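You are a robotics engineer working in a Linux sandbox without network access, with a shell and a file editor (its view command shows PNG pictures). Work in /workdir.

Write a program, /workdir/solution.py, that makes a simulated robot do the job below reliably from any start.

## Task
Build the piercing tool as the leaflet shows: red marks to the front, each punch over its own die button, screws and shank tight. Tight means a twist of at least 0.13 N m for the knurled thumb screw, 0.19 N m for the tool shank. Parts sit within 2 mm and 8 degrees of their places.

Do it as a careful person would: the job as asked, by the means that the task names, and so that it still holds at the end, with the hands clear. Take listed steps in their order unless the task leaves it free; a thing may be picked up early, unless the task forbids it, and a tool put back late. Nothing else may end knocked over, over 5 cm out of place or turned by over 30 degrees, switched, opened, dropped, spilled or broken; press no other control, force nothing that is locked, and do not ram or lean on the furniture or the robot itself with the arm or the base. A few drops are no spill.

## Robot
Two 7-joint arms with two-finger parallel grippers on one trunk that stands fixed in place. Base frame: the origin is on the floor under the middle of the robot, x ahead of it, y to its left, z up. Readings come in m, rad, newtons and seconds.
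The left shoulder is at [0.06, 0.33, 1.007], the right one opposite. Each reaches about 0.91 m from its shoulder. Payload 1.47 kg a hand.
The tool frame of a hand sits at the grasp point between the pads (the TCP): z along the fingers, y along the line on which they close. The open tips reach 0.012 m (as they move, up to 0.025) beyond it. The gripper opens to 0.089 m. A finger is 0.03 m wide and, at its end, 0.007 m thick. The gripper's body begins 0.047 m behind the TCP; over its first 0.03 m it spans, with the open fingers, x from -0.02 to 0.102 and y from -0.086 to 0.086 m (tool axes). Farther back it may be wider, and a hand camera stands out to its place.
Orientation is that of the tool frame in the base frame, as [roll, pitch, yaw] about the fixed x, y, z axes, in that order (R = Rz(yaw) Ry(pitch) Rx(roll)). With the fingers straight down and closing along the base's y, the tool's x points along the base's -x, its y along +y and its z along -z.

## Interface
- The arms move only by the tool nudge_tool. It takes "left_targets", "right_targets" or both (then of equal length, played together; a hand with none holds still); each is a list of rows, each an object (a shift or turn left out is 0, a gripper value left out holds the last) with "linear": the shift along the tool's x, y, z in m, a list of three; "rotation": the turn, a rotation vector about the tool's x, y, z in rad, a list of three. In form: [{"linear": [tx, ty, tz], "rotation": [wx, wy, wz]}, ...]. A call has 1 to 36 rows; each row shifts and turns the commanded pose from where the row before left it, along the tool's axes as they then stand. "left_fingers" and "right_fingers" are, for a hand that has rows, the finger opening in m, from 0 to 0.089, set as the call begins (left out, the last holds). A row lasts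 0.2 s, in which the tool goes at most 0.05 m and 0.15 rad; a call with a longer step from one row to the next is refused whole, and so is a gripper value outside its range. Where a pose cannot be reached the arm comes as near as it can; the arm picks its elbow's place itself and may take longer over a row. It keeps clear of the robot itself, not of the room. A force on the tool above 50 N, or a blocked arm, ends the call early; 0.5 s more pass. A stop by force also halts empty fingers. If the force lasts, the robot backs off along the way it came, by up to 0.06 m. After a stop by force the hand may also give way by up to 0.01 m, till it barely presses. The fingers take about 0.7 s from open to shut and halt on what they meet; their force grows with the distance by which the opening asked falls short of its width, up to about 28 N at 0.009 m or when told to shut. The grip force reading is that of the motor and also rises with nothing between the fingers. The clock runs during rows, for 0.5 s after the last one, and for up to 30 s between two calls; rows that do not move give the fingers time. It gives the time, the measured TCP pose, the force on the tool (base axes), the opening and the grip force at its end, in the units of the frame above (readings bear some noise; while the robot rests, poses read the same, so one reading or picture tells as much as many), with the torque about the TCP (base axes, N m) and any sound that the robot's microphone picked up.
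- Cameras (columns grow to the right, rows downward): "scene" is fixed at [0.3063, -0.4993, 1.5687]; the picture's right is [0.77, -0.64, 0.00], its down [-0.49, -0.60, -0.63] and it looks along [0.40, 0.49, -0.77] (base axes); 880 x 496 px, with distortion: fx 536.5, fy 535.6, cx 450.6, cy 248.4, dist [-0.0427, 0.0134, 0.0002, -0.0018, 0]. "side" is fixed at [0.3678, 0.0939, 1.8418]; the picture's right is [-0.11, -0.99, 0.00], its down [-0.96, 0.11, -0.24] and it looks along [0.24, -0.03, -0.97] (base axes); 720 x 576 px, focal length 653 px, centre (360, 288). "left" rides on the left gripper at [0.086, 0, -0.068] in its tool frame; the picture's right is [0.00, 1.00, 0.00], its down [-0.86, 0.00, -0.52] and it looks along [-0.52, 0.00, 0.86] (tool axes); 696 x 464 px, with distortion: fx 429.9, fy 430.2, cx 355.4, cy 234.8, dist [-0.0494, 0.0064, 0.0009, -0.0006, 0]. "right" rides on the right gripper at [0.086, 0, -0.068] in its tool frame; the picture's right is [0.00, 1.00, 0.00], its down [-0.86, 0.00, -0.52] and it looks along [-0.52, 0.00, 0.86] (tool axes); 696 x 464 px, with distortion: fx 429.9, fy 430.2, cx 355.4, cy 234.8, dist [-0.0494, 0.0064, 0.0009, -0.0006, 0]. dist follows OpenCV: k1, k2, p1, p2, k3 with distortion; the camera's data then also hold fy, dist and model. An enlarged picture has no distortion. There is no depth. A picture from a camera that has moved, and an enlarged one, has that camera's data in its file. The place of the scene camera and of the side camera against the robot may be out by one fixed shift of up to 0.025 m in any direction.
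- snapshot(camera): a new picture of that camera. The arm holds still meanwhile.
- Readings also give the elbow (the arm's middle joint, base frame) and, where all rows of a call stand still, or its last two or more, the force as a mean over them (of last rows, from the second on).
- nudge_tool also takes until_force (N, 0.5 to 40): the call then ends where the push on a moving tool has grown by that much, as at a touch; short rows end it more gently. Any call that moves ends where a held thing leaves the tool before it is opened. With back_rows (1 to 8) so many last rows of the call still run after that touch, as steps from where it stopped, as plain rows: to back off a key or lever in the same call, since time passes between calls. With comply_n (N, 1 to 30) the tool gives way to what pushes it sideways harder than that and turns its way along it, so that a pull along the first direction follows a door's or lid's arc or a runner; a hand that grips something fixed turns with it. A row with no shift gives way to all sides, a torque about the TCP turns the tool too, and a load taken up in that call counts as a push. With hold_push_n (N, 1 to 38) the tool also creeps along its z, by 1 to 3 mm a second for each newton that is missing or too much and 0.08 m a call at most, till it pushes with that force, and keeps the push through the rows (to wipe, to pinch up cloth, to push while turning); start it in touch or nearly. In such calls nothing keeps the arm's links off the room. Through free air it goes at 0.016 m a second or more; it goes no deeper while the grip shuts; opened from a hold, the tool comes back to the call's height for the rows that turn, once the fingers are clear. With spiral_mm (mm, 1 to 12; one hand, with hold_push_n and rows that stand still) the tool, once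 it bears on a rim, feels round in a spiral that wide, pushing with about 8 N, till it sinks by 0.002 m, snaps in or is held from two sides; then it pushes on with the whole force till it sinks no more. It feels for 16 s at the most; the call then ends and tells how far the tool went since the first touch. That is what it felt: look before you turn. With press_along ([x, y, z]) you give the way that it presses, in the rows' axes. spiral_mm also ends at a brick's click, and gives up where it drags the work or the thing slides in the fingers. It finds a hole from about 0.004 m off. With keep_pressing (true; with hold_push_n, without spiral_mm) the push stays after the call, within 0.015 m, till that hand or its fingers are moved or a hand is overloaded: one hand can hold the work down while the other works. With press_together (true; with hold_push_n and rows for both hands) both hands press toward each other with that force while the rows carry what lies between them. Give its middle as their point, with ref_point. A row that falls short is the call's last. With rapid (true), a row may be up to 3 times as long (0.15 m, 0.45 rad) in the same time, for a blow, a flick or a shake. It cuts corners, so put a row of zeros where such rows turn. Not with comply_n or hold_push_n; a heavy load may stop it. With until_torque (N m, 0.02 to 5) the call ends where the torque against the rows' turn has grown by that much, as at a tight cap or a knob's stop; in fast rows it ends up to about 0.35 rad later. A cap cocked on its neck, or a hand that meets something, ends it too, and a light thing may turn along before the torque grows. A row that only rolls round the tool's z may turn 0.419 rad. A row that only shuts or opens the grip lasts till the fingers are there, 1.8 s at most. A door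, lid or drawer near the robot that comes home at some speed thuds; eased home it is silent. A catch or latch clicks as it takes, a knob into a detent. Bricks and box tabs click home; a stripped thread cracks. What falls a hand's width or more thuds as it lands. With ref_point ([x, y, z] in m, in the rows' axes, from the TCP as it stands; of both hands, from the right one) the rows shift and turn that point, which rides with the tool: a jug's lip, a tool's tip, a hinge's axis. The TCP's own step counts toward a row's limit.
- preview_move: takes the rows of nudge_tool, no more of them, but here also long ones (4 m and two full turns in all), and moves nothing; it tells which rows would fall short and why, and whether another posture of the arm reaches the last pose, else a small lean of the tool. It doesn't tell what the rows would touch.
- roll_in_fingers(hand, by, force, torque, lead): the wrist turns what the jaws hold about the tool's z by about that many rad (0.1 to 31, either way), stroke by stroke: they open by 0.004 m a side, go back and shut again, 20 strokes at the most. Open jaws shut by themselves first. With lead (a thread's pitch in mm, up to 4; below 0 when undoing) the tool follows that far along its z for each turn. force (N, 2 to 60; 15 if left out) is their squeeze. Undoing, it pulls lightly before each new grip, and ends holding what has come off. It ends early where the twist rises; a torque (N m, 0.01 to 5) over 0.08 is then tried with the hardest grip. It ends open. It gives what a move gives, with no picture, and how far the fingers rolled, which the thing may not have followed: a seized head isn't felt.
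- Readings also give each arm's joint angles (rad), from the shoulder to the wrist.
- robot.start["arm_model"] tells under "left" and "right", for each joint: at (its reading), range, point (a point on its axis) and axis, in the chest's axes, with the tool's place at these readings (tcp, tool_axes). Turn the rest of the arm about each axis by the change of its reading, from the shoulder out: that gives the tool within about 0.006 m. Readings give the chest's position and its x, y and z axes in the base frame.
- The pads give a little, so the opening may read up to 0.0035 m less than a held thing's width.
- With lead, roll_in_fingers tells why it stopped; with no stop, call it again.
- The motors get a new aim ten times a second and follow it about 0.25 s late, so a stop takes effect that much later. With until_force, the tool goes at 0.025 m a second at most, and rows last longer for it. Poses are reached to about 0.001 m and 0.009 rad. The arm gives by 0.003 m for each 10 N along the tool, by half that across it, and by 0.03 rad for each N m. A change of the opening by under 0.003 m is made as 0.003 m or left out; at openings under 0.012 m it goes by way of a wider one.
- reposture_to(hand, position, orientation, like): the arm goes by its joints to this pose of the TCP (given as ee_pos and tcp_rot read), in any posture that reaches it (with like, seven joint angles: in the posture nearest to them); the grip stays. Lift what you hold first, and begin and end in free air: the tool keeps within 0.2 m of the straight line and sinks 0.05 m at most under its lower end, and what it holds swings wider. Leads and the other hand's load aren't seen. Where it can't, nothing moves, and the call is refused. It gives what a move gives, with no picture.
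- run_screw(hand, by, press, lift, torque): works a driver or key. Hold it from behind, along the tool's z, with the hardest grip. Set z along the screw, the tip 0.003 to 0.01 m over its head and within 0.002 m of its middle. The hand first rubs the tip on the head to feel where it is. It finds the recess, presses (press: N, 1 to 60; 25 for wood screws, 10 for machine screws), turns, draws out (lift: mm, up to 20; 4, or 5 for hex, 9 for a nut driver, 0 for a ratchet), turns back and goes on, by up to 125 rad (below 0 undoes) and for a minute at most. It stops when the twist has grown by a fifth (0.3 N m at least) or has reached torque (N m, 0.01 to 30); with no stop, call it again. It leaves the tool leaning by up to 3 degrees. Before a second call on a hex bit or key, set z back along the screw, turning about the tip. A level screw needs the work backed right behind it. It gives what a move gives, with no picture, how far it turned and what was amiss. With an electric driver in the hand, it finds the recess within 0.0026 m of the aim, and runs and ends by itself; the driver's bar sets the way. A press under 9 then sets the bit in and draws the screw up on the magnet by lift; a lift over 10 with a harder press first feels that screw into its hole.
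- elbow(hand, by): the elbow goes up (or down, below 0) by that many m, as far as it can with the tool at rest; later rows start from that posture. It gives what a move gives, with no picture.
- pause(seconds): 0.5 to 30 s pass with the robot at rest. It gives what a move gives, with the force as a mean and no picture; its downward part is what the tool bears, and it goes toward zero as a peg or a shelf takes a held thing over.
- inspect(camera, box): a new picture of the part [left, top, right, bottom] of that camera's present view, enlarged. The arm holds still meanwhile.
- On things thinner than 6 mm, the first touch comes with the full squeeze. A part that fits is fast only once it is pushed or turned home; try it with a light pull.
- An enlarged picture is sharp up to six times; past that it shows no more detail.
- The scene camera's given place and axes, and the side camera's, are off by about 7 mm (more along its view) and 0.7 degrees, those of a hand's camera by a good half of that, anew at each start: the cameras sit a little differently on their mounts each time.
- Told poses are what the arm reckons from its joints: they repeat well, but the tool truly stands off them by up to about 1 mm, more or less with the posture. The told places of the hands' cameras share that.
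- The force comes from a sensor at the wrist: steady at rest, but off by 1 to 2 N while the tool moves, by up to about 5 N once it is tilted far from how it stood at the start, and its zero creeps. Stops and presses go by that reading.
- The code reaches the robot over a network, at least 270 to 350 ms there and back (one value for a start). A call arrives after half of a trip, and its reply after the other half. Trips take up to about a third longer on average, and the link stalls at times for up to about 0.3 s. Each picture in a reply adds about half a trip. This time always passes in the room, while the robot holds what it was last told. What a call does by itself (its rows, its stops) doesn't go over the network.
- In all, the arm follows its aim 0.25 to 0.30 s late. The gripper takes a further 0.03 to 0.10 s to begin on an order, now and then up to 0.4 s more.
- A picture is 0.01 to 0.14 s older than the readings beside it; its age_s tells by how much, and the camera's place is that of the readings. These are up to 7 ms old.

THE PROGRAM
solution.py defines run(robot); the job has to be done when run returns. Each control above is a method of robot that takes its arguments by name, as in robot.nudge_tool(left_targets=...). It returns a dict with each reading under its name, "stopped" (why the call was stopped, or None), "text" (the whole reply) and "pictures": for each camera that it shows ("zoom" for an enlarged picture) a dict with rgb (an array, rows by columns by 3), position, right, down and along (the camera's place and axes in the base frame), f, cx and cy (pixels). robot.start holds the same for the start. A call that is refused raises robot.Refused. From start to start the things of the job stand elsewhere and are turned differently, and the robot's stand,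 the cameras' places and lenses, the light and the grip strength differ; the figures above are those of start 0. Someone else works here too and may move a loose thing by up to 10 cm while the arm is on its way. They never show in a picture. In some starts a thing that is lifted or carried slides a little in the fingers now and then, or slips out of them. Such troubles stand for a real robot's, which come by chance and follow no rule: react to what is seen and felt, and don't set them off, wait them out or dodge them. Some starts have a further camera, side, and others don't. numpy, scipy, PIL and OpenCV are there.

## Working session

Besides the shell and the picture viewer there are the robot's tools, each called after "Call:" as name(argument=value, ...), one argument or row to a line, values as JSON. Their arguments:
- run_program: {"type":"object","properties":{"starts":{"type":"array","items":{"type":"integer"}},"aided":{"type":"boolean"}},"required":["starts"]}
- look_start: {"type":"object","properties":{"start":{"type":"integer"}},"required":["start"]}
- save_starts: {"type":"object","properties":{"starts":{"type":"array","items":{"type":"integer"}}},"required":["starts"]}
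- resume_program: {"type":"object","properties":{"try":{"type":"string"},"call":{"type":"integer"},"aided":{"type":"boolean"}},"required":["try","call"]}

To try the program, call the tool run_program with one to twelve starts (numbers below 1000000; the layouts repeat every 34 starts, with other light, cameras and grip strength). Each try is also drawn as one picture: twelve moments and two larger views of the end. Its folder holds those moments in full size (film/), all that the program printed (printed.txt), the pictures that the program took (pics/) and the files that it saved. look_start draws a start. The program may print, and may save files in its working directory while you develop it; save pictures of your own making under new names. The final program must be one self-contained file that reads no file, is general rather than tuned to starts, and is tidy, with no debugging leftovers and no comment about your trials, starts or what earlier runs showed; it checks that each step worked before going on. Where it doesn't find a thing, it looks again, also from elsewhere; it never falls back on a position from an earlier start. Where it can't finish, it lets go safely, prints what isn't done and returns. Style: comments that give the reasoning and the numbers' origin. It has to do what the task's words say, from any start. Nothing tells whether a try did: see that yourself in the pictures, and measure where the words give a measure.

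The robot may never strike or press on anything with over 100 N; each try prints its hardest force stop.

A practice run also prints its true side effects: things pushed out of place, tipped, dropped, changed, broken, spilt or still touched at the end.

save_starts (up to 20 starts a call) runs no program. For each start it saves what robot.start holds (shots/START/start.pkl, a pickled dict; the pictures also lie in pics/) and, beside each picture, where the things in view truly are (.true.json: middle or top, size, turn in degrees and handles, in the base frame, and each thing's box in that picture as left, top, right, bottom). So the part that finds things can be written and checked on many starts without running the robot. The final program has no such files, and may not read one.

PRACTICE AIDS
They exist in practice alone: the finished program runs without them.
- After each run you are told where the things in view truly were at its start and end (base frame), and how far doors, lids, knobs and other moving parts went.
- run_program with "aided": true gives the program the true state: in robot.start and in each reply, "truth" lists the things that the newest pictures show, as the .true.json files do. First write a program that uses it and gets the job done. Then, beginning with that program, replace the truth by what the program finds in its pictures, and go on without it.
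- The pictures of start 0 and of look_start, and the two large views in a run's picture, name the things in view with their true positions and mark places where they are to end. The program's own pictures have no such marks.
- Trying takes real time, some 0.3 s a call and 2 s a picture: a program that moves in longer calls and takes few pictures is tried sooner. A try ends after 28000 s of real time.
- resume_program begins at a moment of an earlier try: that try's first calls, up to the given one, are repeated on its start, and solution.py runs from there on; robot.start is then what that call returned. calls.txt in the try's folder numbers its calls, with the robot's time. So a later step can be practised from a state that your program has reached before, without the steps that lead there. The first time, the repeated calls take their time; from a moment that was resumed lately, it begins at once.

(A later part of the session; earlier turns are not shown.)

```bash
cd /workdir; cat src/a_geometry.py src/b_parts.py src/c_vision.py
```

```text
from collections import namedtuple
from copy import copy
from itertools import product

import cv2
import numpy as np
from scipy import fft, ndimage
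from scipy.optimize import least_squares
from scipy.spatial.transform import Rotation

MM = 0.001
DEG = np.pi / 180
EX, EY, EZ = np.eye(3)


class Trouble(Exception):
    """A step did not work out as planned."""


# ---------------------------------------------------------------- geometry
# A pose is a 4 x 4 matrix; stacks of poses have leading axes.

def turn(vector):
    return Rotation.from_rotvec(vector).as_matrix()


def turn_vector(matrix):
    return Rotation.from_matrix(matrix).as_rotvec()


def pose(place=(0, 0, 0), axes=np.eye(3)):
    place, axes = np.asarray(place, float), np.asarray(axes, float)
    result = np.zeros(np.broadcast_shapes(place.shape[:-1], axes.shape[:-2]) + (4, 4))
    result[..., :3, :3], result[..., :3, 3], result[..., 3, 3] = axes, place, 1
    return result


def at_mm(x=0, y=0, z=0, yaw=0):
    return pose(np.array([x, y, z]) * MM, turn(EZ * yaw))


def inverse(frame):
    axes = np.swapaxes(frame[..., :3, :3], -1, -2)
    return pose(-(axes @ frame[..., :3, 3:])[..., 0], axes)


def carry(frame, points):
    """Points given in a frame, in the coordinates that the frame is given in."""
    return np.asarray(points) @ frame[:3, :3].T + frame[:3, 3]


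def shifted(frame, shift):
    result = frame.copy()
    result[..., :3, 3] += shift
    return result


def turned_about(frame, point, vector):
    axes = turn(vector)
    return pose(point - axes @ point, axes) @ frame


def unit(vectors):
    return vectors / (np.linalg.norm(vectors, axis=-1, keepdims=True) + 1e-12)


def wrap(angle, period=2 * np.pi):
    return (angle + period / 2) % period - period / 2


def yaw_of(frame):
    return np.arctan2(frame[..., 1, 0], frame[..., 0, 0])


def tilt_of(frame):
    return np.arccos(np.clip(frame[..., 2, 2], -1, 1))


def on_floor(frame, height):
    """The level pose under a frame, at that height."""
    return pose([*frame[:2, 3], height], turn(yaw_of(frame) * EZ))


def changed(frame, change):
    """A pose shifted along and turned about its own axes by six numbers."""
    return frame @ pose(change[:3], turn(change[3:]))


def difference(one, other):
    """The six numbers that change one pose into the other."""
    step = inverse(one) @ other
    return np.r_[step[:3, 3], turn_vector(step[:3, :3])]


def spread_in(frame, doubt):
    """Doubts along and about the axes that a frame is given in, as a covariance in its own."""
    back = inverse(frame)
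    axes = back[:3, :3]
    adjoint = np.block([[axes, np.cross(back[:3, 3], axes.T).T], [np.zeros((3, 3)), axes]])
    return adjoint @ np.diag(np.square(doubt)) @ adjoint.T


def apart(one, other):
    """Distance and angle between two poses."""
    return np.linalg.norm(difference(one, other).reshape(2, 3), axis=1)


def leaning(azimuth, lean):
    """Tool axes with the fingers down, leaning toward azimuth, the camera on that side."""
    azimuth, lean = np.broadcast_arrays(azimuth, lean)
    out = np.stack([np.cos(azimuth), np.sin(azimuth), 0 * azimuth], -1)
    cos, sin = np.cos(lean)[..., None], np.sin(lean)[..., None]
    x, z = cos * out + sin * EZ, sin * out - cos * EZ
    return np.stack([x, np.cross(z, x), z], -1)


class Solid:
    """A box, or a cylinder about its z, for clearances and lines of sight."""

    def __init__(self, frame, half, round_=False):
        self.frame, self.half, self.round = frame, np.asarray(half, float), round_

    def moved(self, frame):
        return Solid(frame @ self.frame, self.half, self.round)

    def distance(self, points):
        local = np.abs((points - self.frame[:3, 3]) @ self.frame[:3, :3])
        if self.round:
            local = np.stack([np.hypot(local[..., 0], local[..., 1]), local[..., 2]], -1)
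        over = local - (self.half[1:] if self.round else self.half)
        return np.linalg.norm(np.maximum(over, 0), axis=-1) + np.minimum(over.max(-1), 0)

    def cut(self, starts, rays, grow=0.0):
        """At what share of their length rays enter and leave the solid, grown by that much."""
        start = (starts - self.frame[:3, 3]) @ self.frame[:3, :3]
        ray = rays @ self.frame[:3, :3] + 1e-9
        half = self.half + grow
        one, other = (-half - start) / ray, (half - start) / ray
        enter, leave = np.minimum(one, other).max(-1), np.maximum(one, other).min(-1)
        if self.round:
            start, ray = start[..., :2], ray[..., :2]
            square = (ray ** 2).sum(-1)
            middle = -(ray * start).sum(-1) / square
            spread = middle ** 2 - ((start ** 2).sum(-1) - half[0] ** 2) / square
            spread = np.where(spread > 0, np.sqrt(np.abs(spread)), -np.inf)
            enter, leave = np.maximum(enter, middle - spread), np.minimum(leave, middle + spread)
        return enter, leave

    def hides(self, eye, points, grow):
        enter, leave = self.cut(eye, points - eye, grow)
        return np.maximum(enter, 0) < np.minimum(leave, 1)

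    def surface(self, spacing):
        """Points all over the solid's surface."""
        least = 3 if self.round else 2
        lines = [np.linspace(-h, h, max(least, int(np.ceil(2 * h / spacing)) + 1)) for h in self.half]
        grid = np.stack(np.meshgrid(*lines, indexing='ij'), -1).reshape(-1, 3)
        grid = grid[(np.abs(grid) > self.half - 1e-9).any(1)]
        if self.round:
            flat = grid[:, :2]
            flat *= (np.abs(flat).max(1) / (np.linalg.norm(flat, axis=1) + 1e-12))[:, None]
        return carry(self.frame, grid)


def box(x, y, z):
    """A box between pairs of limits in mm."""
    limits = np.array([x, y, z], float) * MM
    return Solid(pose(limits.mean(1)), np.abs(limits[:, 1] - limits[:, 0]) / 2)


def post(diameter, z, x=0, y=0):
    """An upright cylinder; measures in mm."""
    half = np.array([diameter, diameter, z[1] - z[0]]) * MM / 2
    return Solid(at_mm(x, y, (z[0] + z[1]) / 2), half, True)


class Relief:
    """The height of all that stands on the table, on a grid of 1 mm.

    What lies above the relief can be reached, and left again, straight from above.
    """
    CORNER, SIZE = np.array([0.25, -0.75]), np.array([900, 1500])

    def __init__(self, solids, floor):
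        heights = np.full(self.SIZE, floor, np.float32)
        for solid in solids:
            middle = solid.frame[:2, 3] - self.CORNER
            extent = np.abs(solid.frame[:2, :3]) @ solid.half
            low, high = np.clip(np.array([middle - extent, middle + extent]) / MM + [[0], [2]],
                                0, self.SIZE).astype(int)
            cells = np.moveaxis(np.mgrid[low[0]:high[0], low[1]:high[1]], 0, -1)
            enter, leave = solid.cut(np.insert(cells * MM + self.CORNER, 2, 0, -1), EZ)
            patch = heights[low[0]:high[0], low[1]:high[1]]
            np.maximum(patch, np.where(enter < leave, leave, floor), out=patch)
        self.widened = {0: heights}

    def rise(self, frames, points, clearance):
        """How far each frame must rise for its points to clear all within so many mm sideways."""
        if clearance not in self.widened:
            # A square and a diamond together widen by a regular octagon.
            square = round(0.41 * clearance)
            heights = cv2.dilate(self.widened[0], np.ones((2 * square + 1,) * 2))
            self.widened[clearance] = cv2.dilate(
                heights, cv2.getStructuringElement(cv2.MORPH_CROSS, (3, 3)), iterations=clearance - square)
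        grid = (shifted(frames, -np.r_[self.CORNER, 0]).reshape(-1, 4, 4)[:, :3] / MM).astype(np.float32)
        points = np.insert(points, 3, 1, 1).T.astype(np.float32)
        result = np.zeros(len(grid))
        for first in range(0, len(grid), 100):
            x, y, z = np.swapaxes(grid[first:first + 100] @ points, 0, 1)
            under = cv2.remap(self.widened[clearance], y, x, cv2.INTER_NEAREST, borderMode=cv2.BORDER_REPLICATE)
            result[first:first + 100] = (under - z * MM).max(1)
        return result.reshape(frames.shape[:-2])


# ---------------------------------------------------------------- the parts
# Measures are in mm, taken from enlarged pictures of the parts. In the frame of
# a part x runs to the right and y to the rear as the leaflet shows it; the
# origin is the middle of its underside (of the top face for the base and the tray).

def circle(diameter, x=0, y=0):
    angles = np.linspace(0, 2 * np.pi, 48, endpoint=False)
    return np.stack([np.cos(angles), np.sin(angles)], 1) * diameter / 2 + [x, y]


def chamfered(length, width, chamfer, x=0):
    a, b, c = length / 2, width / 2, chamfer
    half = np.array([[a, c - b], [a, b - c], [a - c, b], [c - a, b]])
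    return np.vstack([half, -half]) + [x, 0]


def flatted(diameter, flat, x=0):
    """A circle with a flat at its front, as the die buttons and their seats have."""
    points = circle(diameter, x)
    points[:, 1] = np.maximum(points[:, 1], -flat)
    return points


def profile(kind, play, x=0):
    """The cutting profile of a punch, widened all round by play."""
    corners, radius = {'round': ([[0, 0]], 5), 'oblong': ([[0, 3], [0, -3]], 3),
                       'square': ([[4, 4], [-4, 4], [-4, -4], [4, -4]], 0.5),
                       'triangular': ([[0, 4.3], [-4.2, -3.2], [4.2, -3.2]], 0.8)}[kind]
    points = (np.array(corners)[:, None] + circle(2 * (radius + play))).reshape(-1, 2)
    return cv2.convexHull(points.astype(np.float32))[:, 0] + np.array([x, 0.0])


RED, WARM, GREY = range(3)


class Shape:
    """What a thing looks like and the room that it takes.

    loops: (outline, height) of edges seen from above. walls: (outline, low, high) of
    upright walls, which show their two sides and the near half of their lower edge.
    mark: the middle of the red mark. hue: the colour of the face within the first loop.
    """

    def __init__(self, solids, loops, walls=(), mark=None, hue=GREY):
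        self.solids, self.walls, self.hue = solids, walls, hue
        self.mark = None if mark is None else (mark + np.outer([-3, 0, 3], EX)) * MM
        points, tangents, index = [], [], []
        for number, (corners, z) in enumerate(list(loops) + [wall[:2] for wall in walls]):
            closed = np.vstack([corners, corners[:1]])
            run = np.r_[0, np.cumsum(np.linalg.norm(np.diff(closed, axis=0), axis=1))]
            # Long outlines are sampled more thinly, so that the holes keep their say.
            count = int(np.clip(run[-1] / 1.5, 24, 130))
            where = (np.arange(count) + 0.5) * run[-1] / count
            on = [np.stack([np.interp(where + ahead, run, closed[:, 0]),
                            np.interp(where + ahead, run, closed[:, 1]), 0 * where + z], 1)
                  for ahead in (0, -0.3, 0.3)]
            points.append(on[0] * MM)
            tangents.append(unit(on[2] - on[1]))
            index.append(np.full(count, number))
        self.points, self.tangents, self.loop = map(np.concatenate, (points, tangents, index))
        self.under = self.loop >= len(loops)
        rim = self.loop == 0
        self.face = self.points[rim] + 3 * MM * np.cross(EZ, self.tangents[rim])
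        self.hull = np.vstack([solid.surface(np.inf) for solid in solids])
        self.middle = (self.hull.min(0) + self.hull.max(0)) / 2

    def edges(self, eye):
        """Points, directions and loop numbers of the edges that are turned to the eye."""
        facing = (np.cross(self.tangents, EZ) * (eye - self.points)).sum(1) > 0
        keep = ~self.under | facing | (eye[2] < self.points[:, 2])
        points, tangents, loops = [self.points[keep]], [self.tangents[keep]], [self.loop[keep]]
        for number, (corners, low, high) in enumerate(self.walls):
            sight = (corners - eye[:2] / MM) @ [1, 1j]
            angles = np.angle(sight / sight.mean())
            if np.ptp(angles) < 2:
                heights = np.arange(low + 0.7, high, 1.4)
                for corner in corners[[angles.argmin(), angles.argmax()]]:
                    points.append((np.r_[corner, 0] + heights[:, None] * EZ) * MM)
                    tangents.append(np.tile(EZ, (len(heights), 1)))
                    loops.append(np.full(len(heights), -1 - number))
        return np.vstack(points), np.vstack(tangents), np.concatenate(loops)


STATIONS = {'round': -43, 'square': -20, 'oblong': 20, 'triangular': 43}
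DOWEL_HOLES = [(-31, -19), (49, 19)]
SCREW_HOLES = [(-31, 19), (31, -19)]
PILLARS = [-78, 78]
PILLAR_HEIGHT = 98
BASE_HEIGHT = 22
TRAY_HEIGHT = 24


def plate(length, width, height, chamfer, holes, marked=True, solids=(), loops=(), hue=GREY):
    faces = [(outline, height) for outline in [chamfered(length, width, chamfer)] + holes]
    body = box((-length / 2, length / 2), (-width / 2, width / 2), (0, height))
    return Shape([body, *solids], faces + list(loops),
                 mark=(-47, 2.5 - width / 2, height) if marked else None, hue=hue)


def fixing_holes(dowel=8.7, screw=7):
    return [circle(dowel, *at) for at in DOWEL_HOLES] + [circle(screw, *at) for at in SCREW_HOLES]


def stand(length, width, rail_x, rail_length):
    """A board with two rails, on which plates wait."""
    rails = [box((x - 4, x + 4), (-rail_length / 2, rail_length / 2), (6, 18)) for x in (-rail_x, rail_x)]
    return Shape([box((-length / 2, length / 2), (-width / 2, width / 2), (0, 6))] + rails,
                 [(chamfered(length, width, 4), 6)]
                 + [(chamfered(8, rail_length, 0.1, x), 18) for x in (-rail_x, rail_x)], hue=WARM)


BASE = Shape(
    [box((-100, 100), (-50, 50), (-BASE_HEIGHT, 0)), box((-122, 122), (-12, 12), (-BASE_HEIGHT, -6))]
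    + [post(14, (0, PILLAR_HEIGHT), x) for x in PILLARS],
    [(outline, 0) for outline in [chamfered(200, 100, 8)] + fixing_holes(8.2, 6.7)], mark=(-47, -47.5, 0))
PACKING = plate(116, 56, 6, 2, fixing_holes(8.8, 7.1) + [circle(13.5, x) for x in STATIONS.values()])
DIE = plate(116, 56, 13, 2, fixing_holes() + [flatted(18.7, 7.3, x) for x in STATIONS.values()])
STRIPPER = plate(116, 56, 12, 2, fixing_holes() + [profile(k, 0.75, x) for k, x in STATIONS.items()],
                 hue=WARM)
HOLDER = plate(190, 46, 12, 6,
               [circle(14.5, x) for x in PILLARS] + [profile(k, 0.3, x) for k, x in STATIONS.items()],
               solids=[post(10, (12, 34))], loops=[(circle(9), 34)])
BACKING = plate(190, 36, 8, 6, [circle(15.3, x) for x in PILLARS] + [circle(11.4)], marked=False)
RACK = stand(116, 336, 39, 326)
STAND = stand(120, 60, 41, 46)

DOWEL = Shape([post(8, (0, 46)), post(6.4, (46, 47))], [(circle(6.4), 47), (circle(8), 46)], [(circle(8), 1.5, 46)])
SCREW = Shape([post(19.3, (36, 52)), post(6, (0, 36))], [(circle(19.3), 52)],
              [(circle(19.3), 36, 52), (circle(6), 1.5, 36)])
SPRING = Shape([post(25.6, (0, 56))], [(circle(25.6), 53.5), (circle(16), 53.5)], [(circle(25.6), 2.5, 53.5)],
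               hue=WARM)
SHANK = Shape([post(25, (0, 39.5)), post(21.6, (39.5, 43))], [(circle(21.6), 43), (circle(25), 39.5)],
< truncated lines 347-366 >
...foot; it leans back by 29 degrees.
LEAFLET = Shape([box((-225, 225), (-3, 100), (0, 310)).moved(pose(axes=turn(-29 * DEG * EX)))],
                [(np.array([[-213, 0], [213, 0]]), 0)])
LEAFLET.face = np.linspace([-0.213, 0.008, 0], [0.213, 0.008, 0], 40)


# ---------------------------------------------------------------- the hand
OPEN = 0.089


def tip_reach(gap):
    """How far the fingertips are beyond the TCP: they swing on links of 55 mm."""
    return (np.sqrt(55 ** 2 - (gap / MM / 2 - 9) ** 2) - 30) * MM


def finger_solids(gap):
    """The fingers and their links in the tool's frame, as the other hand's camera shows them."""
    inner, tip = gap / MM / 2, tip_reach(gap) / MM
    elbow = 59 + 0.38 * (gap / MM - 18) - inner
    pieces = [(15.2, (-0.2, 3), (-42, 0.3)), (16.3, (2, 7), (-42, -1)), (10, (7, 14), (-42, -4)),
              (9, (14, 20), (-45, -22)), (15, (2, 18), (-65, -37)), (8, (14, 32), (-68, -45)),
              (8, (30, elbow), (-90, -55))]
    return [box((-x, x), side * np.add(y, inner), np.add(z, tip)) for x, y, z in pieces for side in (-1, 1)]


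# The two edges of each open pad that the hand camera sees against the room, in a
# frame between the pads with y toward the tips.
PADS = Shape([box((-15, 15), (-19, 19), (z, 1.06 * z)) for z in (-44.45, 44.45)],
             [(np.array(edge), z) for z in (-44.45, 44.45) for edge in ([[-15, 2], [-15, 16]], [[-12, 19], [12, 19]])])
PADS_ON_TOOL = pose(EZ * (tip_reach(OPEN) - 19 * MM), turn(EX * np.pi / 2))
# The gripper's body, its plug, the camera and the wrist, whose knuckle may stand to any side.
HAND_BODY = [box((-23, 31), (-53, 53), (-75, -44)), box((-38, 38), (-53, 53), (-150, -75)),
             box((-59, -30), (-19, 19), (-118, -76)), box((68, 106), (-15, 15), (-110, -60)),
             post(100, (-200, -150)), post(240, (-295, -200))]
BODY_POINTS = np.vstack([solid.surface(22 * MM if solid.round else 11 * MM) for solid in HAND_BODY])


def hand_points(*gaps):
    """Points all over the hand, closer together than the thinnest obstacle, with the fingers at each gap."""
    return np.vstack([BODY_POINTS] + [solid.surface(7 * MM) for gap in gaps for solid in finger_solids(gap)])


# ---------------------------------------------------------------- vision
# How far a first guess may be off, along (m) and about (rad) the thing's own axes.
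FREE = (0.03, 0.03, 0.03, 0.5, 0.5, 0.5)
LEVEL = (0.03, 0.03, 0.03, 1e-4, 1e-4, 0.5)
# Widths of the search for edges (mm), round by round, from a rough and from a good guess.
SEARCH = (3, 3, 2, 2, 1.4, 1, 0.7, 0.5, 0.35, 0.3, 0.3)
REFINE = (1, 0.7, 0.5, 0.35, 0.25, 0.2, 0.2)


class View:
    """One picture with the camera that took it."""

    def __init__(self, picture, tool, mount, gap):
        self.tool, self.mount, self.gap = tool, mount, gap
        self.fingers = [solid.moved(tool) for solid in finger_solids(gap)]
        self.focal = np.array([picture['f'], picture.get('fy', picture['f'])])
        self.centre = np.array([picture['cx'], picture['cy']]) - 0.5
        self.lens = picture.get('dist', [0] * 5)
        self.rgb = picture['rgb'].astype(np.float32)
        # Edges are judged on a log scale, so that shade and exposure matter little;
        # the offset keeps the grain of dark areas down.
        self.tone = np.log(cv2.GaussianBlur(self.rgb, (0, 0), 0.8) + 25)

    @property
    def camera(self):
        return self.tool @ self.mount

    def project(self, points):
        local = carry(inverse(self.camera), points)
        x, y = np.moveaxis(local[..., :2] / np.maximum(local[..., 2:], 1e-3), -1, 0)
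        k1, k2, p1, p2, k3 = self.lens
        r2 = np.minimum(x * x + y * y, 2)
        scale = 1 + r2 * (k1 + r2 * (k2 + r2 * k3))
        bent = np.stack([x * scale + 2 * p1 * x * y + p2 * (r2 + 2 * x * x),
                         y * scale + 2 * p2 * x * y + p1 * (r2 + 2 * y * y)], -1)
        return bent * self.focal + self.centre

    def sees(self, points, hidden_by=()):
        """Which points lie in the picture with nothing known in front of them."""
        pixels, eye = self.project(points), self.camera[:3, 3]
        seen = ((pixels > 3) & (pixels < np.array(self.rgb.shape[1::-1]) - 4)).all(-1)
        for solid in hidden_by:
            seen &= ~solid.hides(eye, points, -0.2 * MM)
        return seen

    def colours(self, points):
        return sample(self.rgb, self.project(points)[None])[0]


def sample(image, pixels):
    pixels = pixels.astype(np.float32)
    return cv2.remap(image, pixels[..., 0], pixels[..., 1], cv2.INTER_LINEAR,
                     borderMode=cv2.BORDER_REPLICATE)


def measure_edges(view, shape, frame, blur, hidden_by=()):
    """Look to either side of each visible edge point for the picture's edge.

    Returns the points, the directions across the line of sight in which they were
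    searched, the distances to the edges found (m), how plain these are (0 to 1) and
    the loops that the points belong to.
    """
    eye = view.camera[:3, 3]
    points, tangents, loops = shape.edges(carry(inverse(frame), eye))
    points, tangents = carry(frame, points), tangents @ frame[:3, :3].T
    seen = view.sees(points, [s.moved(frame) for s in shape.solids] + list(hidden_by))
    points, tangents = points[seen], tangents[seen]
    across = unit(np.cross(tangents, points - eye))
    if not len(points):
        return points, across, np.zeros(0), np.zeros(0), loops[seen]
    pixel = np.median(np.linalg.norm(points - eye, axis=1)) / view.focal[0]
    blur = max(blur, pixel)
    step = max(0.7 * pixel, blur / 6)
    offsets = np.arange(-np.ceil(3 * blur / step), np.ceil(3 * blur / step) + 1) * step
    borders = np.r_[offsets - step / 2, offsets[-1] + step / 2]
    lines = points[:, None] + borders[:, None] * across[:, None]
    tones = sum(sample(view.tone, view.project(lines + along * tangents[:, None]))
                for along in np.array([-1, 0, 1]) * max(1.5 * pixel, 0.3 * MM)) / 3
    # Change of tone over about the width of a sharp edge.
    change = np.linalg.norm(np.diff(tones, axis=1), axis=2) * max(1, 2.5 * pixel / step)
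    # Peaks count, and a faint edge nearly as much as a strong one beside it.
    crest = (change / (ndimage.maximum_filter1d(change, 5, axis=1) + 1e-9)) ** 4
    plain = crest * change ** 2 / (change ** 2 + 0.15 ** 2)
    votes = plain * np.exp(-0.5 * (offsets / blur) ** 2)
    found = (votes ** 2 @ offsets) / ((votes ** 2).sum(1) + 1e-12)
    return points, across, found, votes.max(1), loops[seen]


# support: the share of the edges that were found. spread: the covariance of the pose in its own axes.
Fit = namedtuple('Fit', 'frame support spread')


def fit(views, shape, frame, blurs, doubt=FREE, hidden_by=()):
    """Move a shape till its edges lie on those of the pictures.

    blurs: the widths of the search (mm), round by round. doubt: how far off the first
    guess may be along and about its own axes, or the covariance of that.
    """
    spread = np.diag(np.square(doubt)) if np.ndim(doubt) == 1 else doubt
    result, prior, state = Fit(frame, 0.0, spread), np.linalg.inv(spread), np.zeros(6)
    for blur in np.asarray(blurs) * MM:
        measured = [measure_edges(view, shape, frame, blur, view.fingers + list(hidden_by)) for view in views]
        points, across, found, plain, _ = map(np.concatenate, zip(*measured))
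        if len(found) < 12:
            break
        rows = np.hstack([across @ frame[:3, :3], np.cross(points - frame[:3, 3], across) @ frame[:3, :3]])
        change = np.zeros(6)
        for _ in range(4):
            # Neighbouring points share their errors, so each counts as if it were 2 blurs off.
            weight = plain / (1 + ((found - rows @ change) / (0.5 * blur)) ** 2) / (2 * blur) ** 2
            spread = np.linalg.inv((rows.T * weight) @ rows + prior)
            change = spread @ ((rows.T * weight) @ found - prior @ state)
        state += change
        frame = changed(frame, change)
        result = Fit(frame, plain.mean(), spread)
    return result


def calibrate(views, base):
    """Find where the camera of these views sits on its tool, in place, and return the base's pose.

    Each view shows the level base from another side, and the open pads at their known
    place. Told poses are off by up to 1 mm and bevels blur the base's size, hence its
    distance, so every sighting is allowed that much for itself.
    """
    mount, sightings = views[0].mount, []
    for view in views:
        bare = copy(view)
        bare.fingers = []
        for shape, guess in ((BASE, base), (PADS, view.tool @ PADS_ON_TOOL)):
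            found = fit([view if shape is BASE else bare], shape, guess, SEARCH, (0.01,) * 3 + (0.02,) * 3)
            sight = np.r_[carry(inverse(found.frame), view.camera[:3, 3]), 0, 0, 0] * 0.008
            slack = np.diag(np.square([0.5 * MM] * 3 + [DEG, DEG, 0.1 * DEG if shape is BASE else DEG]))
            if found.support > 0.3:
                weigh = np.linalg.cholesky(np.linalg.inv(found.spread + slack + np.outer(sight, sight))).T
                sightings.append((view.tool, inverse(view.camera) @ found.frame, shape is BASE, weigh))

    def poses(state):
        return changed(mount, state[:6]), changed(base, np.insert(state[6:], 3, [0, 0]))

    def misses(state):
        camera, place = poses(state)
        return np.concatenate([state[:6] / np.repeat([5 * MM, DEG], 3)] + [
            weigh @ difference(tool @ camera @ seen, place if is_base else tool @ PADS_ON_TOOL)
            for tool, seen, is_base, weigh in sightings])
    mount[:], base = poses(least_squares(misses, np.zeros(10), loss='soft_l1', x_scale=MM).x)
    return base


def likeness(views, shape, frame, hidden_by=(), blur=0.6 * MM):
    """How well the pictures bear out a shape at a pose, from 0 to 1.

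    Every loop counts alike, since the plates differ only in some of their holes. The
    face must have its colour, and a marked plate must show red at its mark.
    """
    edges, tints = [], {shape.hue: [], RED: []}
    for view in views:
        screens = view.fingers + list(hidden_by)
        edges.append(measure_edges(view, shape, frame, blur, screens)[3:])
        for hue, points in ((shape.hue, shape.face), (RED, shape.mark)):
            if hue is not None and points is not None:
                points = carry(frame, points)
                tints[hue] += list(hues(view.colours(points))[view.sees(points, screens), hue])
    plain, loops = map(np.concatenate, zip(*edges))
    if len(plain) < 0.3 * (~shape.under).sum():
        return 0.0
    numbers, counts = np.unique(loops, return_counts=True)
    score = np.average([plain[loops == number].mean() for number in numbers], weights=np.minimum(counts, 16))
    return score * np.prod([min(1, 0.5 + np.mean(tint)) for tint in tints.values() if tint])


def hues(rgb):
    """How RED, how WARM (brass, brown board) and how GREY colours are; the green table is none of them."""
    red, green, blue = np.moveaxis(np.log(rgb + 10), -1, 0)
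    warm = np.clip((red - blue - 0.3) / 0.2, 0, 1)
    return np.stack([np.clip((red - green - 1.2 * np.abs(green - blue) - 0.2) / 0.3, 0, 1), warm,
                     np.clip((0.18 - green + (red + blue) / 2) / 0.1, 0, 1) * (1 - warm)], -1)


class Plan:
    """Pictures redrawn as one map of the level plane at some height, each spot from its steepest view."""
    CELL = 2 * MM

    def __init__(self, views, height, low=(0.42, -0.56), high=(1.08, 0.64)):
        counts = 2 * np.rint(np.subtract(high, low) / self.CELL).astype(int)
        x, y = np.meshgrid(*[start + np.arange(count) * self.CELL / 2 for start, count in zip(low, counts)])
        fine = np.stack([x, y, 0 * x + height], -1)
        self.points = (fine[::2, ::2] + fine[1::2, 1::2]) / 2
        self.layers = np.zeros(self.points.shape[:2] + (5,), np.float32)
        self.rgb = np.zeros(self.points.shape, np.float32)
        steepest = np.zeros(self.points.shape[:2])
        for view in views:
            # Edges are taken at twice the map's grain, with their direction as a doubled angle.
            pixels = view.project(fine)
            tone = sample(view.tone, pixels)
            slope = cv2.Sobel(tone, -1, 1, 0) / 4 + 1j * cv2.Sobel(tone, -1, 0, 1) / 4
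            edge = (slope ** 2).sum(2)
            edge = edge / (np.abs(edge) + 0.15 ** 2)
            layers = cv2.resize(np.dstack([edge.real, edge.imag, sample(view.rgb, pixels)]).astype(np.float32),
                                None, fx=0.5, fy=0.5, interpolation=cv2.INTER_AREA)
            steep = unit(view.camera[:3, 3] - self.points)[..., 2]
            better = steep > steepest
            better[better] = view.sees(self.points[better])
            better[better] = view.sees(self.points[better], view.fingers)
            steepest[better], self.rgb[better] = steep[better], layers[better, 2:]
            self.layers[better] = np.hstack([layers[better, :2], hues(layers[better, 2:])])
        self.seen = steepest > 0
        self.layers[..., 2 + RED] = cv2.dilate(self.layers[..., 2 + RED], np.ones((3, 3)))
        self.layers = cv2.GaussianBlur(self.layers, (0, 0), 0.7)

    def matches(self, shape, yaws, count=5):
        """The likeliest level poses of a shape whose first loop lies in this plane."""
        points, tangents = shape.points[~shape.under], shape.tangents[~shape.under]
        half = int(np.linalg.norm(points[:, :2], axis=1).max() / self.CELL) + 3
        size = [fft.next_fast_len(length + 2 * half, True) for length in self.seen.shape]
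        spectrum = fft.rfft2(np.moveaxis(self.layers, 2, 0), size)
        found = []
        for yaw in yaws:
            spin = np.exp(1j * yaw)
            edge = -(tangents[:, :2] @ [1, 1j] * spin) ** 2
            marks = [(0, points, edge.real), (1, points, edge.imag), (2 + shape.hue, shape.face, 0.3)]
            scores = 0
            for layer, where, weight in marks + [(2 + RED, shape.mark, 0.15)] * (shape.mark is not None):
                cells = -where[:, :2] @ [1, 1j] * spin / self.CELL
                pattern = np.zeros(size, np.float32)
                np.add.at(pattern, (np.rint(cells.imag).astype(int), np.rint(cells.real).astype(int)),
                          weight / len(where))
                scores = scores + spectrum[layer] * fft.rfft2(pattern)
            scores = fft.irfft2(scores, size)[:self.seen.shape[0], :self.seen.shape[1]].copy()
            for _ in range(3):
                _, score, _, cell = cv2.minMaxLoc(scores)
                cv2.circle(scores, cell, 8, -1, -1)
                found.append((score, self.points[cell[1], cell[0]], yaw))
        best = []
        for _, place, yaw in sorted(found, key=lambda match: -match[0]):
            frame = pose(place - points[0, 2] * EZ, turn(yaw * EZ))
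            if all(np.any(apart(frame, other) > (10 * MM, 20 * DEG)) for other in best):
                best.append(frame)
            if len(best) == count:
                break
        return best
```

```bash
cd /workdir; sed -n 130,156p src/b_parts.py; cat src/d_arm.py src/e_grips.py
```

```text
SCREW = Shape([post(19.3, (36, 52)), post(6, (0, 36))], [(circle(19.3), 52)],
              [(circle(19.3), 36, 52), (circle(6), 1.5, 36)])
SPRING = Shape([post(25.6, (0, 56))], [(circle(25.6), 53.5), (circle(16), 53.5)], [(circle(25.6), 2.5, 53.5)],
               hue=WARM)
SHANK = Shape([post(25, (0, 39.5)), post(21.6, (39.5, 43))], [(circle(21.6), 43), (circle(25), 39.5)],
              [(circle(25), 0, 39.5)])
BUTTONS = {kind: Shape([post(14, (0, 13)), post(17.4, (0, 13), y=0.3)],
                       [(flatted(17.8, 6.9), 13), (profile(kind, 0.5), 13)], [(flatted(18, 7), 1.3, 13)],
                       hue=WARM if kind == 'square' else GREY)
           for kind in STATIONS}
PUNCHES = {kind: Shape([post(16, (44, 52)), post(6, (0, 44))], [(circle(15.4), 52)],
                       [(circle(16), 44, 51.5), (profile(kind, 0), 1.5, 44)],
                       hue=WARM if kind == 'square' else GREY)
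           for kind in STATIONS}

# Where the small parts wait on the tray; the long ones stand 18 mm deep in holes.
COLUMNS = [-75, -25, 25, 75]
TRAY_PLACES = {
    **{f'{kind} die button': (x, -110, 0) for kind, x in zip(STATIONS, COLUMNS)},
    **{f'{kind} punch': (x, -50, -18) for kind, x in zip(STATIONS, COLUMNS)},
    'left dowel pin': (-75, 5, -18), 'right dowel pin': (-25, 5, -18),
    'left thumb screw': (25, 5, -18), 'right thumb screw': (75, 5, -18),
    'left die spring': (-75, 65, 0), 'right die spring': (-17, 65, 0), 'tool shank': (40, 65, 0)}
TRAY = Shape([box((-100, 100), (-140, 140), (-TRAY_HEIGHT, 0))], [(chamfered(200, 280, 4), 0)])
# The leaflet is known by its foot; it leans back by 29 degrees.
LEAFLET = Shape([box((-225, 225), (-3, 100), (0, 310)).moved(pose(axes=turn(-29 * DEG * EX)))],
                [(np.array([[-213, 0], [213, 0]]), 0)])


# ---------------------------------------------------------------- the arms
# From robot.start["arm_model"]: stretched, the wrist is 0.649 m from the shoulder;
# it sits 0.247 m behind the TCP and 0.076 m beside the tool's axis.
STRETCH, WRIST_BACK, WRIST_ASIDE = 0.649, 0.2468, 0.076
# The elbow joint reads 0.40 rad when the arm is straight.
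STRETCHED_ELBOW = 0.5
# A row at full pace, within the limits of 0.05 m and 0.15 rad even on a slope.
STEP, SWING = 36 * MM, 0.13
# The arm makes a small step as 1 mm or 0.009 rad or not at all, so it ends up to two
# thirds of that off its aim.
DEAD_BAND = np.repeat([0.65 * MM, 0.006], 3)


def eased(rows):
    """Shares of a way, row by row; a gentle start and end keep what is held from sliding."""
    speeds = np.ones(int(np.ceil(rows - 1e-6)))
    if rows > 1:
        speeds = np.r_[0.35, 0.7, speeds[2:], 0.7, 0.35]
    return np.cumsum(speeds) / max(speeds.sum(), 1)


def split_spin(axes):
    """Tool axes as a turn about the vertical and the lean that is left over."""
    way = np.cross(-EZ, axes[:, 2])
    lean = unit(way) * np.arctan2(np.linalg.norm(way), -axes[2, 2])
    spin = yaw_of(turn(-lean) @ axes)
    return spin, turn(-spin * EZ) @ lean


class Arm:
    """One arm with its gripper and hand camera."""

    def __init__(self, robot, name):
        self.robot, self.name = robot, name
        start = robot.start
        model, chest = start['arm_model'][name], pose(start['chest position'], np.transpose(start['chest axes']))
        self.pivots, self.pivot_axes = carry(chest, model['point']), model['axis'] @ chest[:3, :3].T
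        self.model_tool = chest @ pose(model['tcp'], np.transpose(model['tool_axes']))
        self.model_joints, self.ranges = np.array(model['at']), np.transpose(model['range'])
        self.shoulder = self.pivots[0]
        self.side = np.sign(self.shoulder[1])
        # bias: from the readings to the poses that come with pictures. load: the width of what is held.
        self.bias, self.load = np.zeros(6), None
        self.read(start)
        self.aim, self.parked = self.tool, False
        self.park = pose([0.42, 0.38 * self.side, 1.04], leaning(0., 15 * DEG))
        picture = start['pictures'][name]
        self.size = np.array(picture['rgb'].shape[1::-1])
        self.told_mount = inverse(self.tool) @ self.told_camera(picture)
        self.mount, self.lacks = self.told_mount.copy(), []
        self.wide_view = View(picture, self.tool, self.mount, self.gap)

    def read(self, reply):
        def value(key):
            return np.array(reply[f'{self.name}_{key}'])
        self.tool = changed(pose(value('ee_pos'), Rotation.from_euler('xyz', value('tcp_rot')).as_matrix()), self.bias)
        self.force, self.torque = value('wrist_force'), value('ft_torque')
        self.gap, self.joints = float(value('finger_gap')), value('joint angles')
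        self.stopped = reply['stopped']

    # ---- looking

    @staticmethod
    def told_camera(picture):
        axes = np.stack([picture['right'], picture['down'], picture['along']], 1)
        return pose(picture['position'], Rotation.from_matrix(axes).as_matrix())

    def look(self, points=None, margin=8 * MM):
        """A picture, enlarged to these points if any are given."""
        frame = None
        if points is not None:
            self.wide_view.tool = self.tool
            pixels = self.wide_view.project(points)
            near = np.linalg.norm(points - self.wide_view.camera[:3, 3], axis=1).min()
            half = np.ptp(pixels, axis=0) / 2 + margin / near * self.wide_view.focal
            share = max((2 * half / self.size).max(), 1 / 6)
            if share < 0.9:
                half = share * self.size / 2
                middle = np.clip((pixels.min(0) + pixels.max(0)) / 2, half, self.size - half)
                frame = [int(v) for v in np.r_[middle - half, middle + half]]
        reply = self.robot.inspect(camera=self.name, box=frame) if frame else self.robot.snapshot(camera=self.name)
        picture = reply['pictures']['zoom' if frame else self.name]
        # The camera's told place is steadier than the reading of the tool, and newer.
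        tool = self.told_camera(picture) @ inverse(self.told_mount)
        self.lacks.append(difference(tool, self.tool) - self.bias)
        self.bias += 0.5 * np.clip(difference(self.tool, tool), -DEAD_BAND, DEAD_BAND)
        self.tool = tool
        return View(picture, tool, self.mount, self.gap)

    def trim(self, views):
        """Make the tool poses that come with pictures agree with the readings, in these views too."""
        lack = np.median(self.lacks, axis=0)
        self.told_mount, self.bias = inverse(changed(pose(), lack)) @ self.told_mount, np.zeros(6)
        for view in views:
            view.tool = changed(view.tool, lack)

    def viewpoint(self, target, distance, swing=0.0, lean=31 * DEG):
        """The tool pose that aims the camera at target; with a lean of 31 degrees it looks straight down."""
        axes = leaning(self.bearing(target) + swing, lean)
        return pose(target - axes @ (self.mount[:3, 3] + distance * self.mount[:3, 2]), axes)

    # ---- reach

    def bearing(self, place):
        way = np.asarray(place) - self.shoulder
        return np.arctan2(way[..., 1], way[..., 0])

    def spare_reach(self, tools):
        """How much farther the wrist could go than these tool poses need."""
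        way = tools[..., :3, 3] - WRIST_BACK * tools[..., :3, 2] - self.shoulder
        along = (way * tools[..., :3, 2]).sum(-1)
        across = np.sqrt((way * way).sum(-1) - along ** 2)
        return STRETCH - np.hypot(along, across - WRIST_ASIDE)

    def twist(self, tools):
        """About what the last joint reads at these poses; it ends at 175 degrees."""
        z = tools[..., :3, 2]
        way = tools[..., :3, 3] - WRIST_BACK * z - self.shoulder
        return np.arctan2(-(way * tools[..., :3, 1]).sum(-1), (way * tools[..., :3, 0]).sum(-1))

    def kinematics(self, joints):
        """The tool's pose at these joint angles, and how it moves with each of them."""
        turns = turn(self.pivot_axes * (joints - self.model_joints)[:, None])
        links = pose(self.pivots - (turns @ self.pivots[..., None])[..., 0], turns)
        for number in range(1, 7):
            links[number] = links[number - 1] @ links[number]
        tool = links[6] @ self.model_tool
        axes = (links[:, :3, :3] @ self.pivot_axes[..., None])[..., 0]
        pivots = (links[:, :3, :3] @ self.pivots[..., None])[..., 0] + links[:, :3, 3]
        return tool, np.hstack([np.cross(axes, tool[:3, 3] - pivots), axes]).T

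    def rehearse(self, poses):
        """The joint angles after these poses and the worst lag behind them; None if out of reach.

        The arm follows a path with the least motion of its joints, and so does this.
        """
        joints, lag = self.joints, 0
        for goal in list(poses) + [poses[-1]] * 2:
            for share in (0.3, 0.5, 1, 1):
                tool, jacobian = self.kinematics(joints)
                miss = np.r_[goal[:3, 3] - tool[:3, 3], turn_vector(goal[:3, :3] @ tool[:3, :3].T)]
                joints = joints + share * jacobian.T @ np.linalg.solve(jacobian @ jacobian.T + 1e-3 * np.eye(6), miss)
            lag = max(lag, np.abs(miss).max())
            if lag > 0.05 or joints[3] < STRETCHED_ELBOW or np.any(
                    (joints < self.ranges[0] + 0.05) | (joints > self.ranges[1] - 0.05)):
                return None
        return (joints, lag) if np.abs(miss).max() < 2 * MM else None

    # ---- moving

    def between(self, start, goal, sway=0.0, retreat=0.0):
        """The way to goal as a function of its share, and the rows that it takes at full pace.

        The tool turns the way round that keeps off the last joint's end. Midway it is
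        tipped sideways by sway and drawn toward the shoulder by retreat.
        """
        (spin0, lean0), (spin1, lean1) = split_spin(start[:3, :3]), split_spin(goal[:3, :3])
        bearing0, bearing1 = self.bearing(start[:3, 3]), self.bearing(goal[:3, 3])
        spin = wrap(spin1 - bearing1) - wrap(spin0 - bearing0) + bearing1 - bearing0
        way, outward = goal[:3, 3] - start[:3, 3], turn(EZ * (bearing0 + bearing1) / 2)[:, 0]

        def poses(shares):
            shares, bulge = shares[:, None], np.sin(np.pi * shares)[:, None]
            axes = turn((spin0 + shares * spin) * EZ) @ turn(lean0 + shares * (lean1 - lean0))
            return pose(start[:3, 3] + shares * way - retreat * bulge * outward,
                        turn(sway * bulge * outward) @ axes @ leaning(0., 0.))
        tenths = poses(np.linspace(0, 1, 11))
        steps = inverse(tenths[:-1]) @ tenths[1:]
        return poses, 10 * max(np.linalg.norm(steps[:, :3, 3], axis=1).max() / STEP,
                               np.linalg.norm(turn_vector(steps[:, :3, :3]), axis=1).max() / SWING)

    def path(self, start, goal, pace=1.0):
        poses, rows = self.between(start, goal)
        return list(poses(eased(rows / pace)))

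    def path_over(self, goal, relief, points, *detour):
        """Up, across and down to goal, no higher than these points of the tool need to clear the relief."""
        poses, rows = self.between(self.aim, goal, *detour)
        shares = np.r_[0, eased(rows)]
        close = np.interp(np.arange(3 * len(shares) - 2) / 3, np.arange(len(shares)), shares)
        checked, path = poses(close), poses(shares)
        least = checked[:, 2, 3] + relief.rise(checked, points, 12) + 12 * MM
        heights = np.maximum(path[:, 2, 3], ndimage.maximum_filter1d(least, 5, mode='nearest')[::3])
        # No dips, and no slope that a row cannot take.
        heights = np.minimum(np.maximum.accumulate(heights), np.maximum.accumulate(heights[::-1])[::-1])
        count = np.arange(len(heights))
        path[:, 2, 3] = (heights - 0.8 * STEP * np.abs(count - count[:, None])).max(1)
        return self.path(self.aim, path[0]) + list(path[1:]) + self.path(path[-1], goal)

    def route(self, goal, relief, points):
        """A path over the relief that leaves the arm in a plain posture, or None.

        At a lean of about 45 degrees the hand is in line with the forearm. Passing close
        by that spins the wrist, which then lags or ends up flipped, at a cost in reach;
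        a sway on the way keeps clear of it or picks the side to pass on.
        """
        best, least = None, np.inf
        for retreat, sway in product((0, 0.06, 0.14), np.array([0, -8, 8, -16, 16, -24, 24, -34, 34]) * DEG):
            if least < 0.6 + 20 * retreat:
                break
            path = self.path_over(goal, relief, points, sway, retreat) + [goal]
            joints, lag = self.rehearse(path) or (np.zeros(7), np.inf)
            cost = 0.2 * (joints[2] ** 2 + joints[4] ** 2) + 150 * lag + abs(sway)
            if cost < least:
                best, least = path, cost
        return best

    def follow(self, poses, fingers=None, **options):
        """Run through these poses. Returns why the move ended early, if it did."""
        if fingers is not None:
            options[self.name + '_fingers'] = float(np.clip(fingers, 0, OPEN))
        for first in range(0, len(poses), 36):
            rows = []
            for goal in poses[first:first + 36]:
                step = inverse(self.aim) @ goal
                rows.append({'linear': step[:3, 3].tolist(),
                             'rotation': turn_vector(step[:3, :3]).tolist()})
                self.aim = goal
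            self.read(self.robot.nudge_tool(**{self.name + '_targets': rows}, **options))
            # Rows are relative, so the aim is only a belief, which each reading improves.
            lack = 0.6 * difference(self.tool, self.aim) * (not self.stopped)
            self.aim = changed(self.tool, np.clip(lack, -DEAD_BAND, DEAD_BAND))
            if self.load and self.gap < self.load - 4 * MM:
                self.load = None
                raise Trouble('it slipped out of the fingers')
            if self.stopped:
                break
        return self.stopped

    def move(self, goal, pace=1.0, **options):
        """Go straight to goal; a last row that stands still lets the arm catch up."""
        return self.follow(self.path(self.aim, goal, pace) + [goal], **options)

    def lift(self, height, **options):
        return self.move(shifted(self.aim, EZ * height), **options)

    def settle(self, goal, points, within, is_free):
        """Bring these points of the tool over their places at goal, more closely than the dead band.

        Where in the band a longer move ends is a matter of chance, so the tool steps
        aside, where it is free to, and comes back till the readings are right.
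        """
        self.move(goal)
        for attempt in range(12):
            miss = np.abs(carry(self.tool, points) - carry(goal, points))
            if np.hypot(*miss[:, :2].T).max() < within * (1 + attempt / 6) and miss[:, 2].mean() < 1.5 * MM:
                break
            aside = shifted(goal, turn(2.4 * attempt * EZ) @ [7 * MM, 0, 5 * MM])
            self.follow([aside if is_free(aside) else goal, goal, goal])

    def set_fingers(self, gap):
        return self.follow([self.aim], fingers=gap)

    def straighten(self, goal):
        """Go to goal by the joints, into the plain posture with the elbow up."""
        bearing = -self.side * self.bearing(goal[:3, 3])
        self.read(self.robot.reposture_to(
            hand=self.name, position=goal[:3, 3].tolist(),
            orientation=Rotation.from_matrix(goal[:3, :3]).as_euler('xyz').tolist(),
            like=[float(bearing), 0.3, 0, 1.8, 0, 0.7, 0]))
        self.aim = goal


# ---------------------------------------------------------------- grips
AZIMUTHS = np.arange(0, 360, 10) * DEG


class Grips:
    """Ways to hold a part: tool poses in its frame, by azimuth (rows) and kind (columns).

    The base stands at the very end of an upright hand's reach, so the hand leans about
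    the line on which the fingers close; a corner of the pads is then their lowest point.
    Each family gives the width held, the height of the part's top, the azimuths that
    suit it, the leans, the depths of that corner below the top and the offsets along x
    (all in mm and degrees).
    """

    def __init__(self, *families):
        tools, self.widths, costs = [], [], []
        for width, top, suits, leans, depths, offsets in families:
            for lean, depth, offset in product(np.multiply(leans, DEG), depths, offsets):
                # The place on the pad's tip edge that has the middle of the contact over it.
                inward = np.clip(depth / (3 * abs(np.sin(lean)) + 1e-6), 4, 15)
                edge = np.array([np.copysign(15 - inward, -lean) * MM, 0, tip_reach(width * MM)])
                axes = leaning(AZIMUTHS, lean)
                place = np.array([offset, 0, top - depth + inward * abs(np.sin(lean))]) * MM
                tools.append(pose(place - axes @ edge, axes))
                self.widths.append(width * MM)
                # Deep, upright grips near the middle hold best.
                cost = 0.4 * (lean / (30 * DEG)) ** 2 + 3 * (1 - depth / max(depths)) + (offset / 15) ** 2
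                costs.append(np.where(suits(AZIMUTHS / DEG), cost, np.inf))
        self.tools, self.costs = np.stack(tools, 1), np.stack(costs, 1)
        self.widths = np.array(self.widths)


def any_way(azimuth):
    return np.ones(len(azimuth), bool)


def across(azimuth):
    """With the pads on a plate's long sides."""
    return np.abs(wrap(azimuth, 180)) < 1


def off_the_flat(azimuth):
    """With both pads on a button's round side, or one flat on its flat."""
    return across(azimuth) | (np.abs(wrap(azimuth, 180)) > 45)


LEANS = range(0, 55, 5)
PLATE_LEANS = range(-20, 50, 5)


def plate_grips(width, height, depths):
    return width, height, across, PLATE_LEANS, depths, range(-24, 25, 6)


# ---------------------------------------------------------------- the job's parts

class Thing:
    """Something on the table; frame is None till it has been found."""

    def __init__(self, name, shape):
        self.name, self.shape, self.frame = name, shape, None

    @property
    def solids(self):
        return [] if self.frame is None else [solid.moved(self.frame) for solid in self.shape.solids]


class Part(Thing):
    """A part of the tool.

    seat: its place on the base. guide: the name of the thing that it is lined up with.
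    entry: how far above the seat it first meets something. drop: how far above the
    seat it may be let go, to slide home. turns: in how many ways round it fits.
    """

    def __init__(self, name, shape, grips, seat, guide, entry, drop, turns=1, twist=None):
        super().__init__(name, shape)
        self.grips, self.seat, self.guide, self.turns, self.twist = grips, at_mm(*seat), guide, turns, twist
        self.entry, self.drop = entry * MM, drop * MM
        self.seated = False
        # The points that must be over their places when it goes in: its axis, or a plate's ends.
        length = np.ptp(shape.hull[:, 0])
        self.leading = np.outer([-0.4, 0.4], EX) * length * (length > 0.1)


def leaflet_steps():
    """The parts in the order of the leaflet's steps 2 to 12."""
    round_ = len(AZIMUTHS)
    sides = ('left', 'right')
    dowel = Grips((8, 47, any_way, LEANS, (22, 16), [0]))
    button = Grips((17, 13, off_the_flat, LEANS, (7, 5.5), [0]))
    screw = Grips((20, 52, any_way, LEANS, (17, 13, 9), [0]))
    spring = Grips((26, 56, any_way, LEANS, (32, 24), [0]))
    punch = Grips((16, 52, any_way, LEANS, (12, 9, 6.5), [0]))
    holder = Grips(plate_grips(46, 12, (13, 10)), (10, 34, any_way, LEANS, (20, 16), [0]))
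    return [
        *[Part(f'{side} dowel pin', DOWEL, dowel, (*at, -12), 'base', 12, 2, round_)
          for side, at in zip(sides, DOWEL_HOLES)],
        Part('packing plate', PACKING, Grips(plate_grips(56, 6, (10, 7.5, 5))), (0, 0, 0), 'base', 35, 6),
        Part('die plate', DIE, Grips(plate_grips(56, 13, (14, 11.5, 9))), (0, 0, 6), 'base', 29, 3),
        *[Part(f'{kind} die button', BUTTONS[kind], button, (x, 0, 6), 'die plate', 13, 9)
          for kind, x in STATIONS.items()],
        Part('stripper plate', STRIPPER, Grips(plate_grips(56, 12, (11, 8.5))), (0, 0, 19), 'base', 16, 2),
        *[Part(f'{side} thumb screw', SCREW, screw, (*at, 0), 'stripper plate', 31, 0, round_, twist=0.13)
          for side, at in zip(sides, SCREW_HOLES)],
        *[Part(f'{side} die spring', SPRING, spring, (x, 0, 0), 'base', PILLAR_HEIGHT, 45, round_)
          for side, x in zip(sides, PILLARS)],
        Part('punch holder', HOLDER, holder, (0, 0, 56), 'base', 42, 3),
        *[Part(f'{kind} punch', PUNCHES[kind], punch, (x, 0, 24), 'punch holder', 44, 16)
          for kind, x in STATIONS.items()],
        Part('backing plate', BACKING, Grips(plate_grips(36, 8, (12, 9, 7))), (0, 0, 76), 'punch holder', 22, 2, 2),
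        Part('tool shank', SHANK, Grips((25, 43, any_way, LEANS, (30, 22), [0])), (0, 0, 90), 'punch holder', 0, 0,
             round_, twist=0.19)]
```

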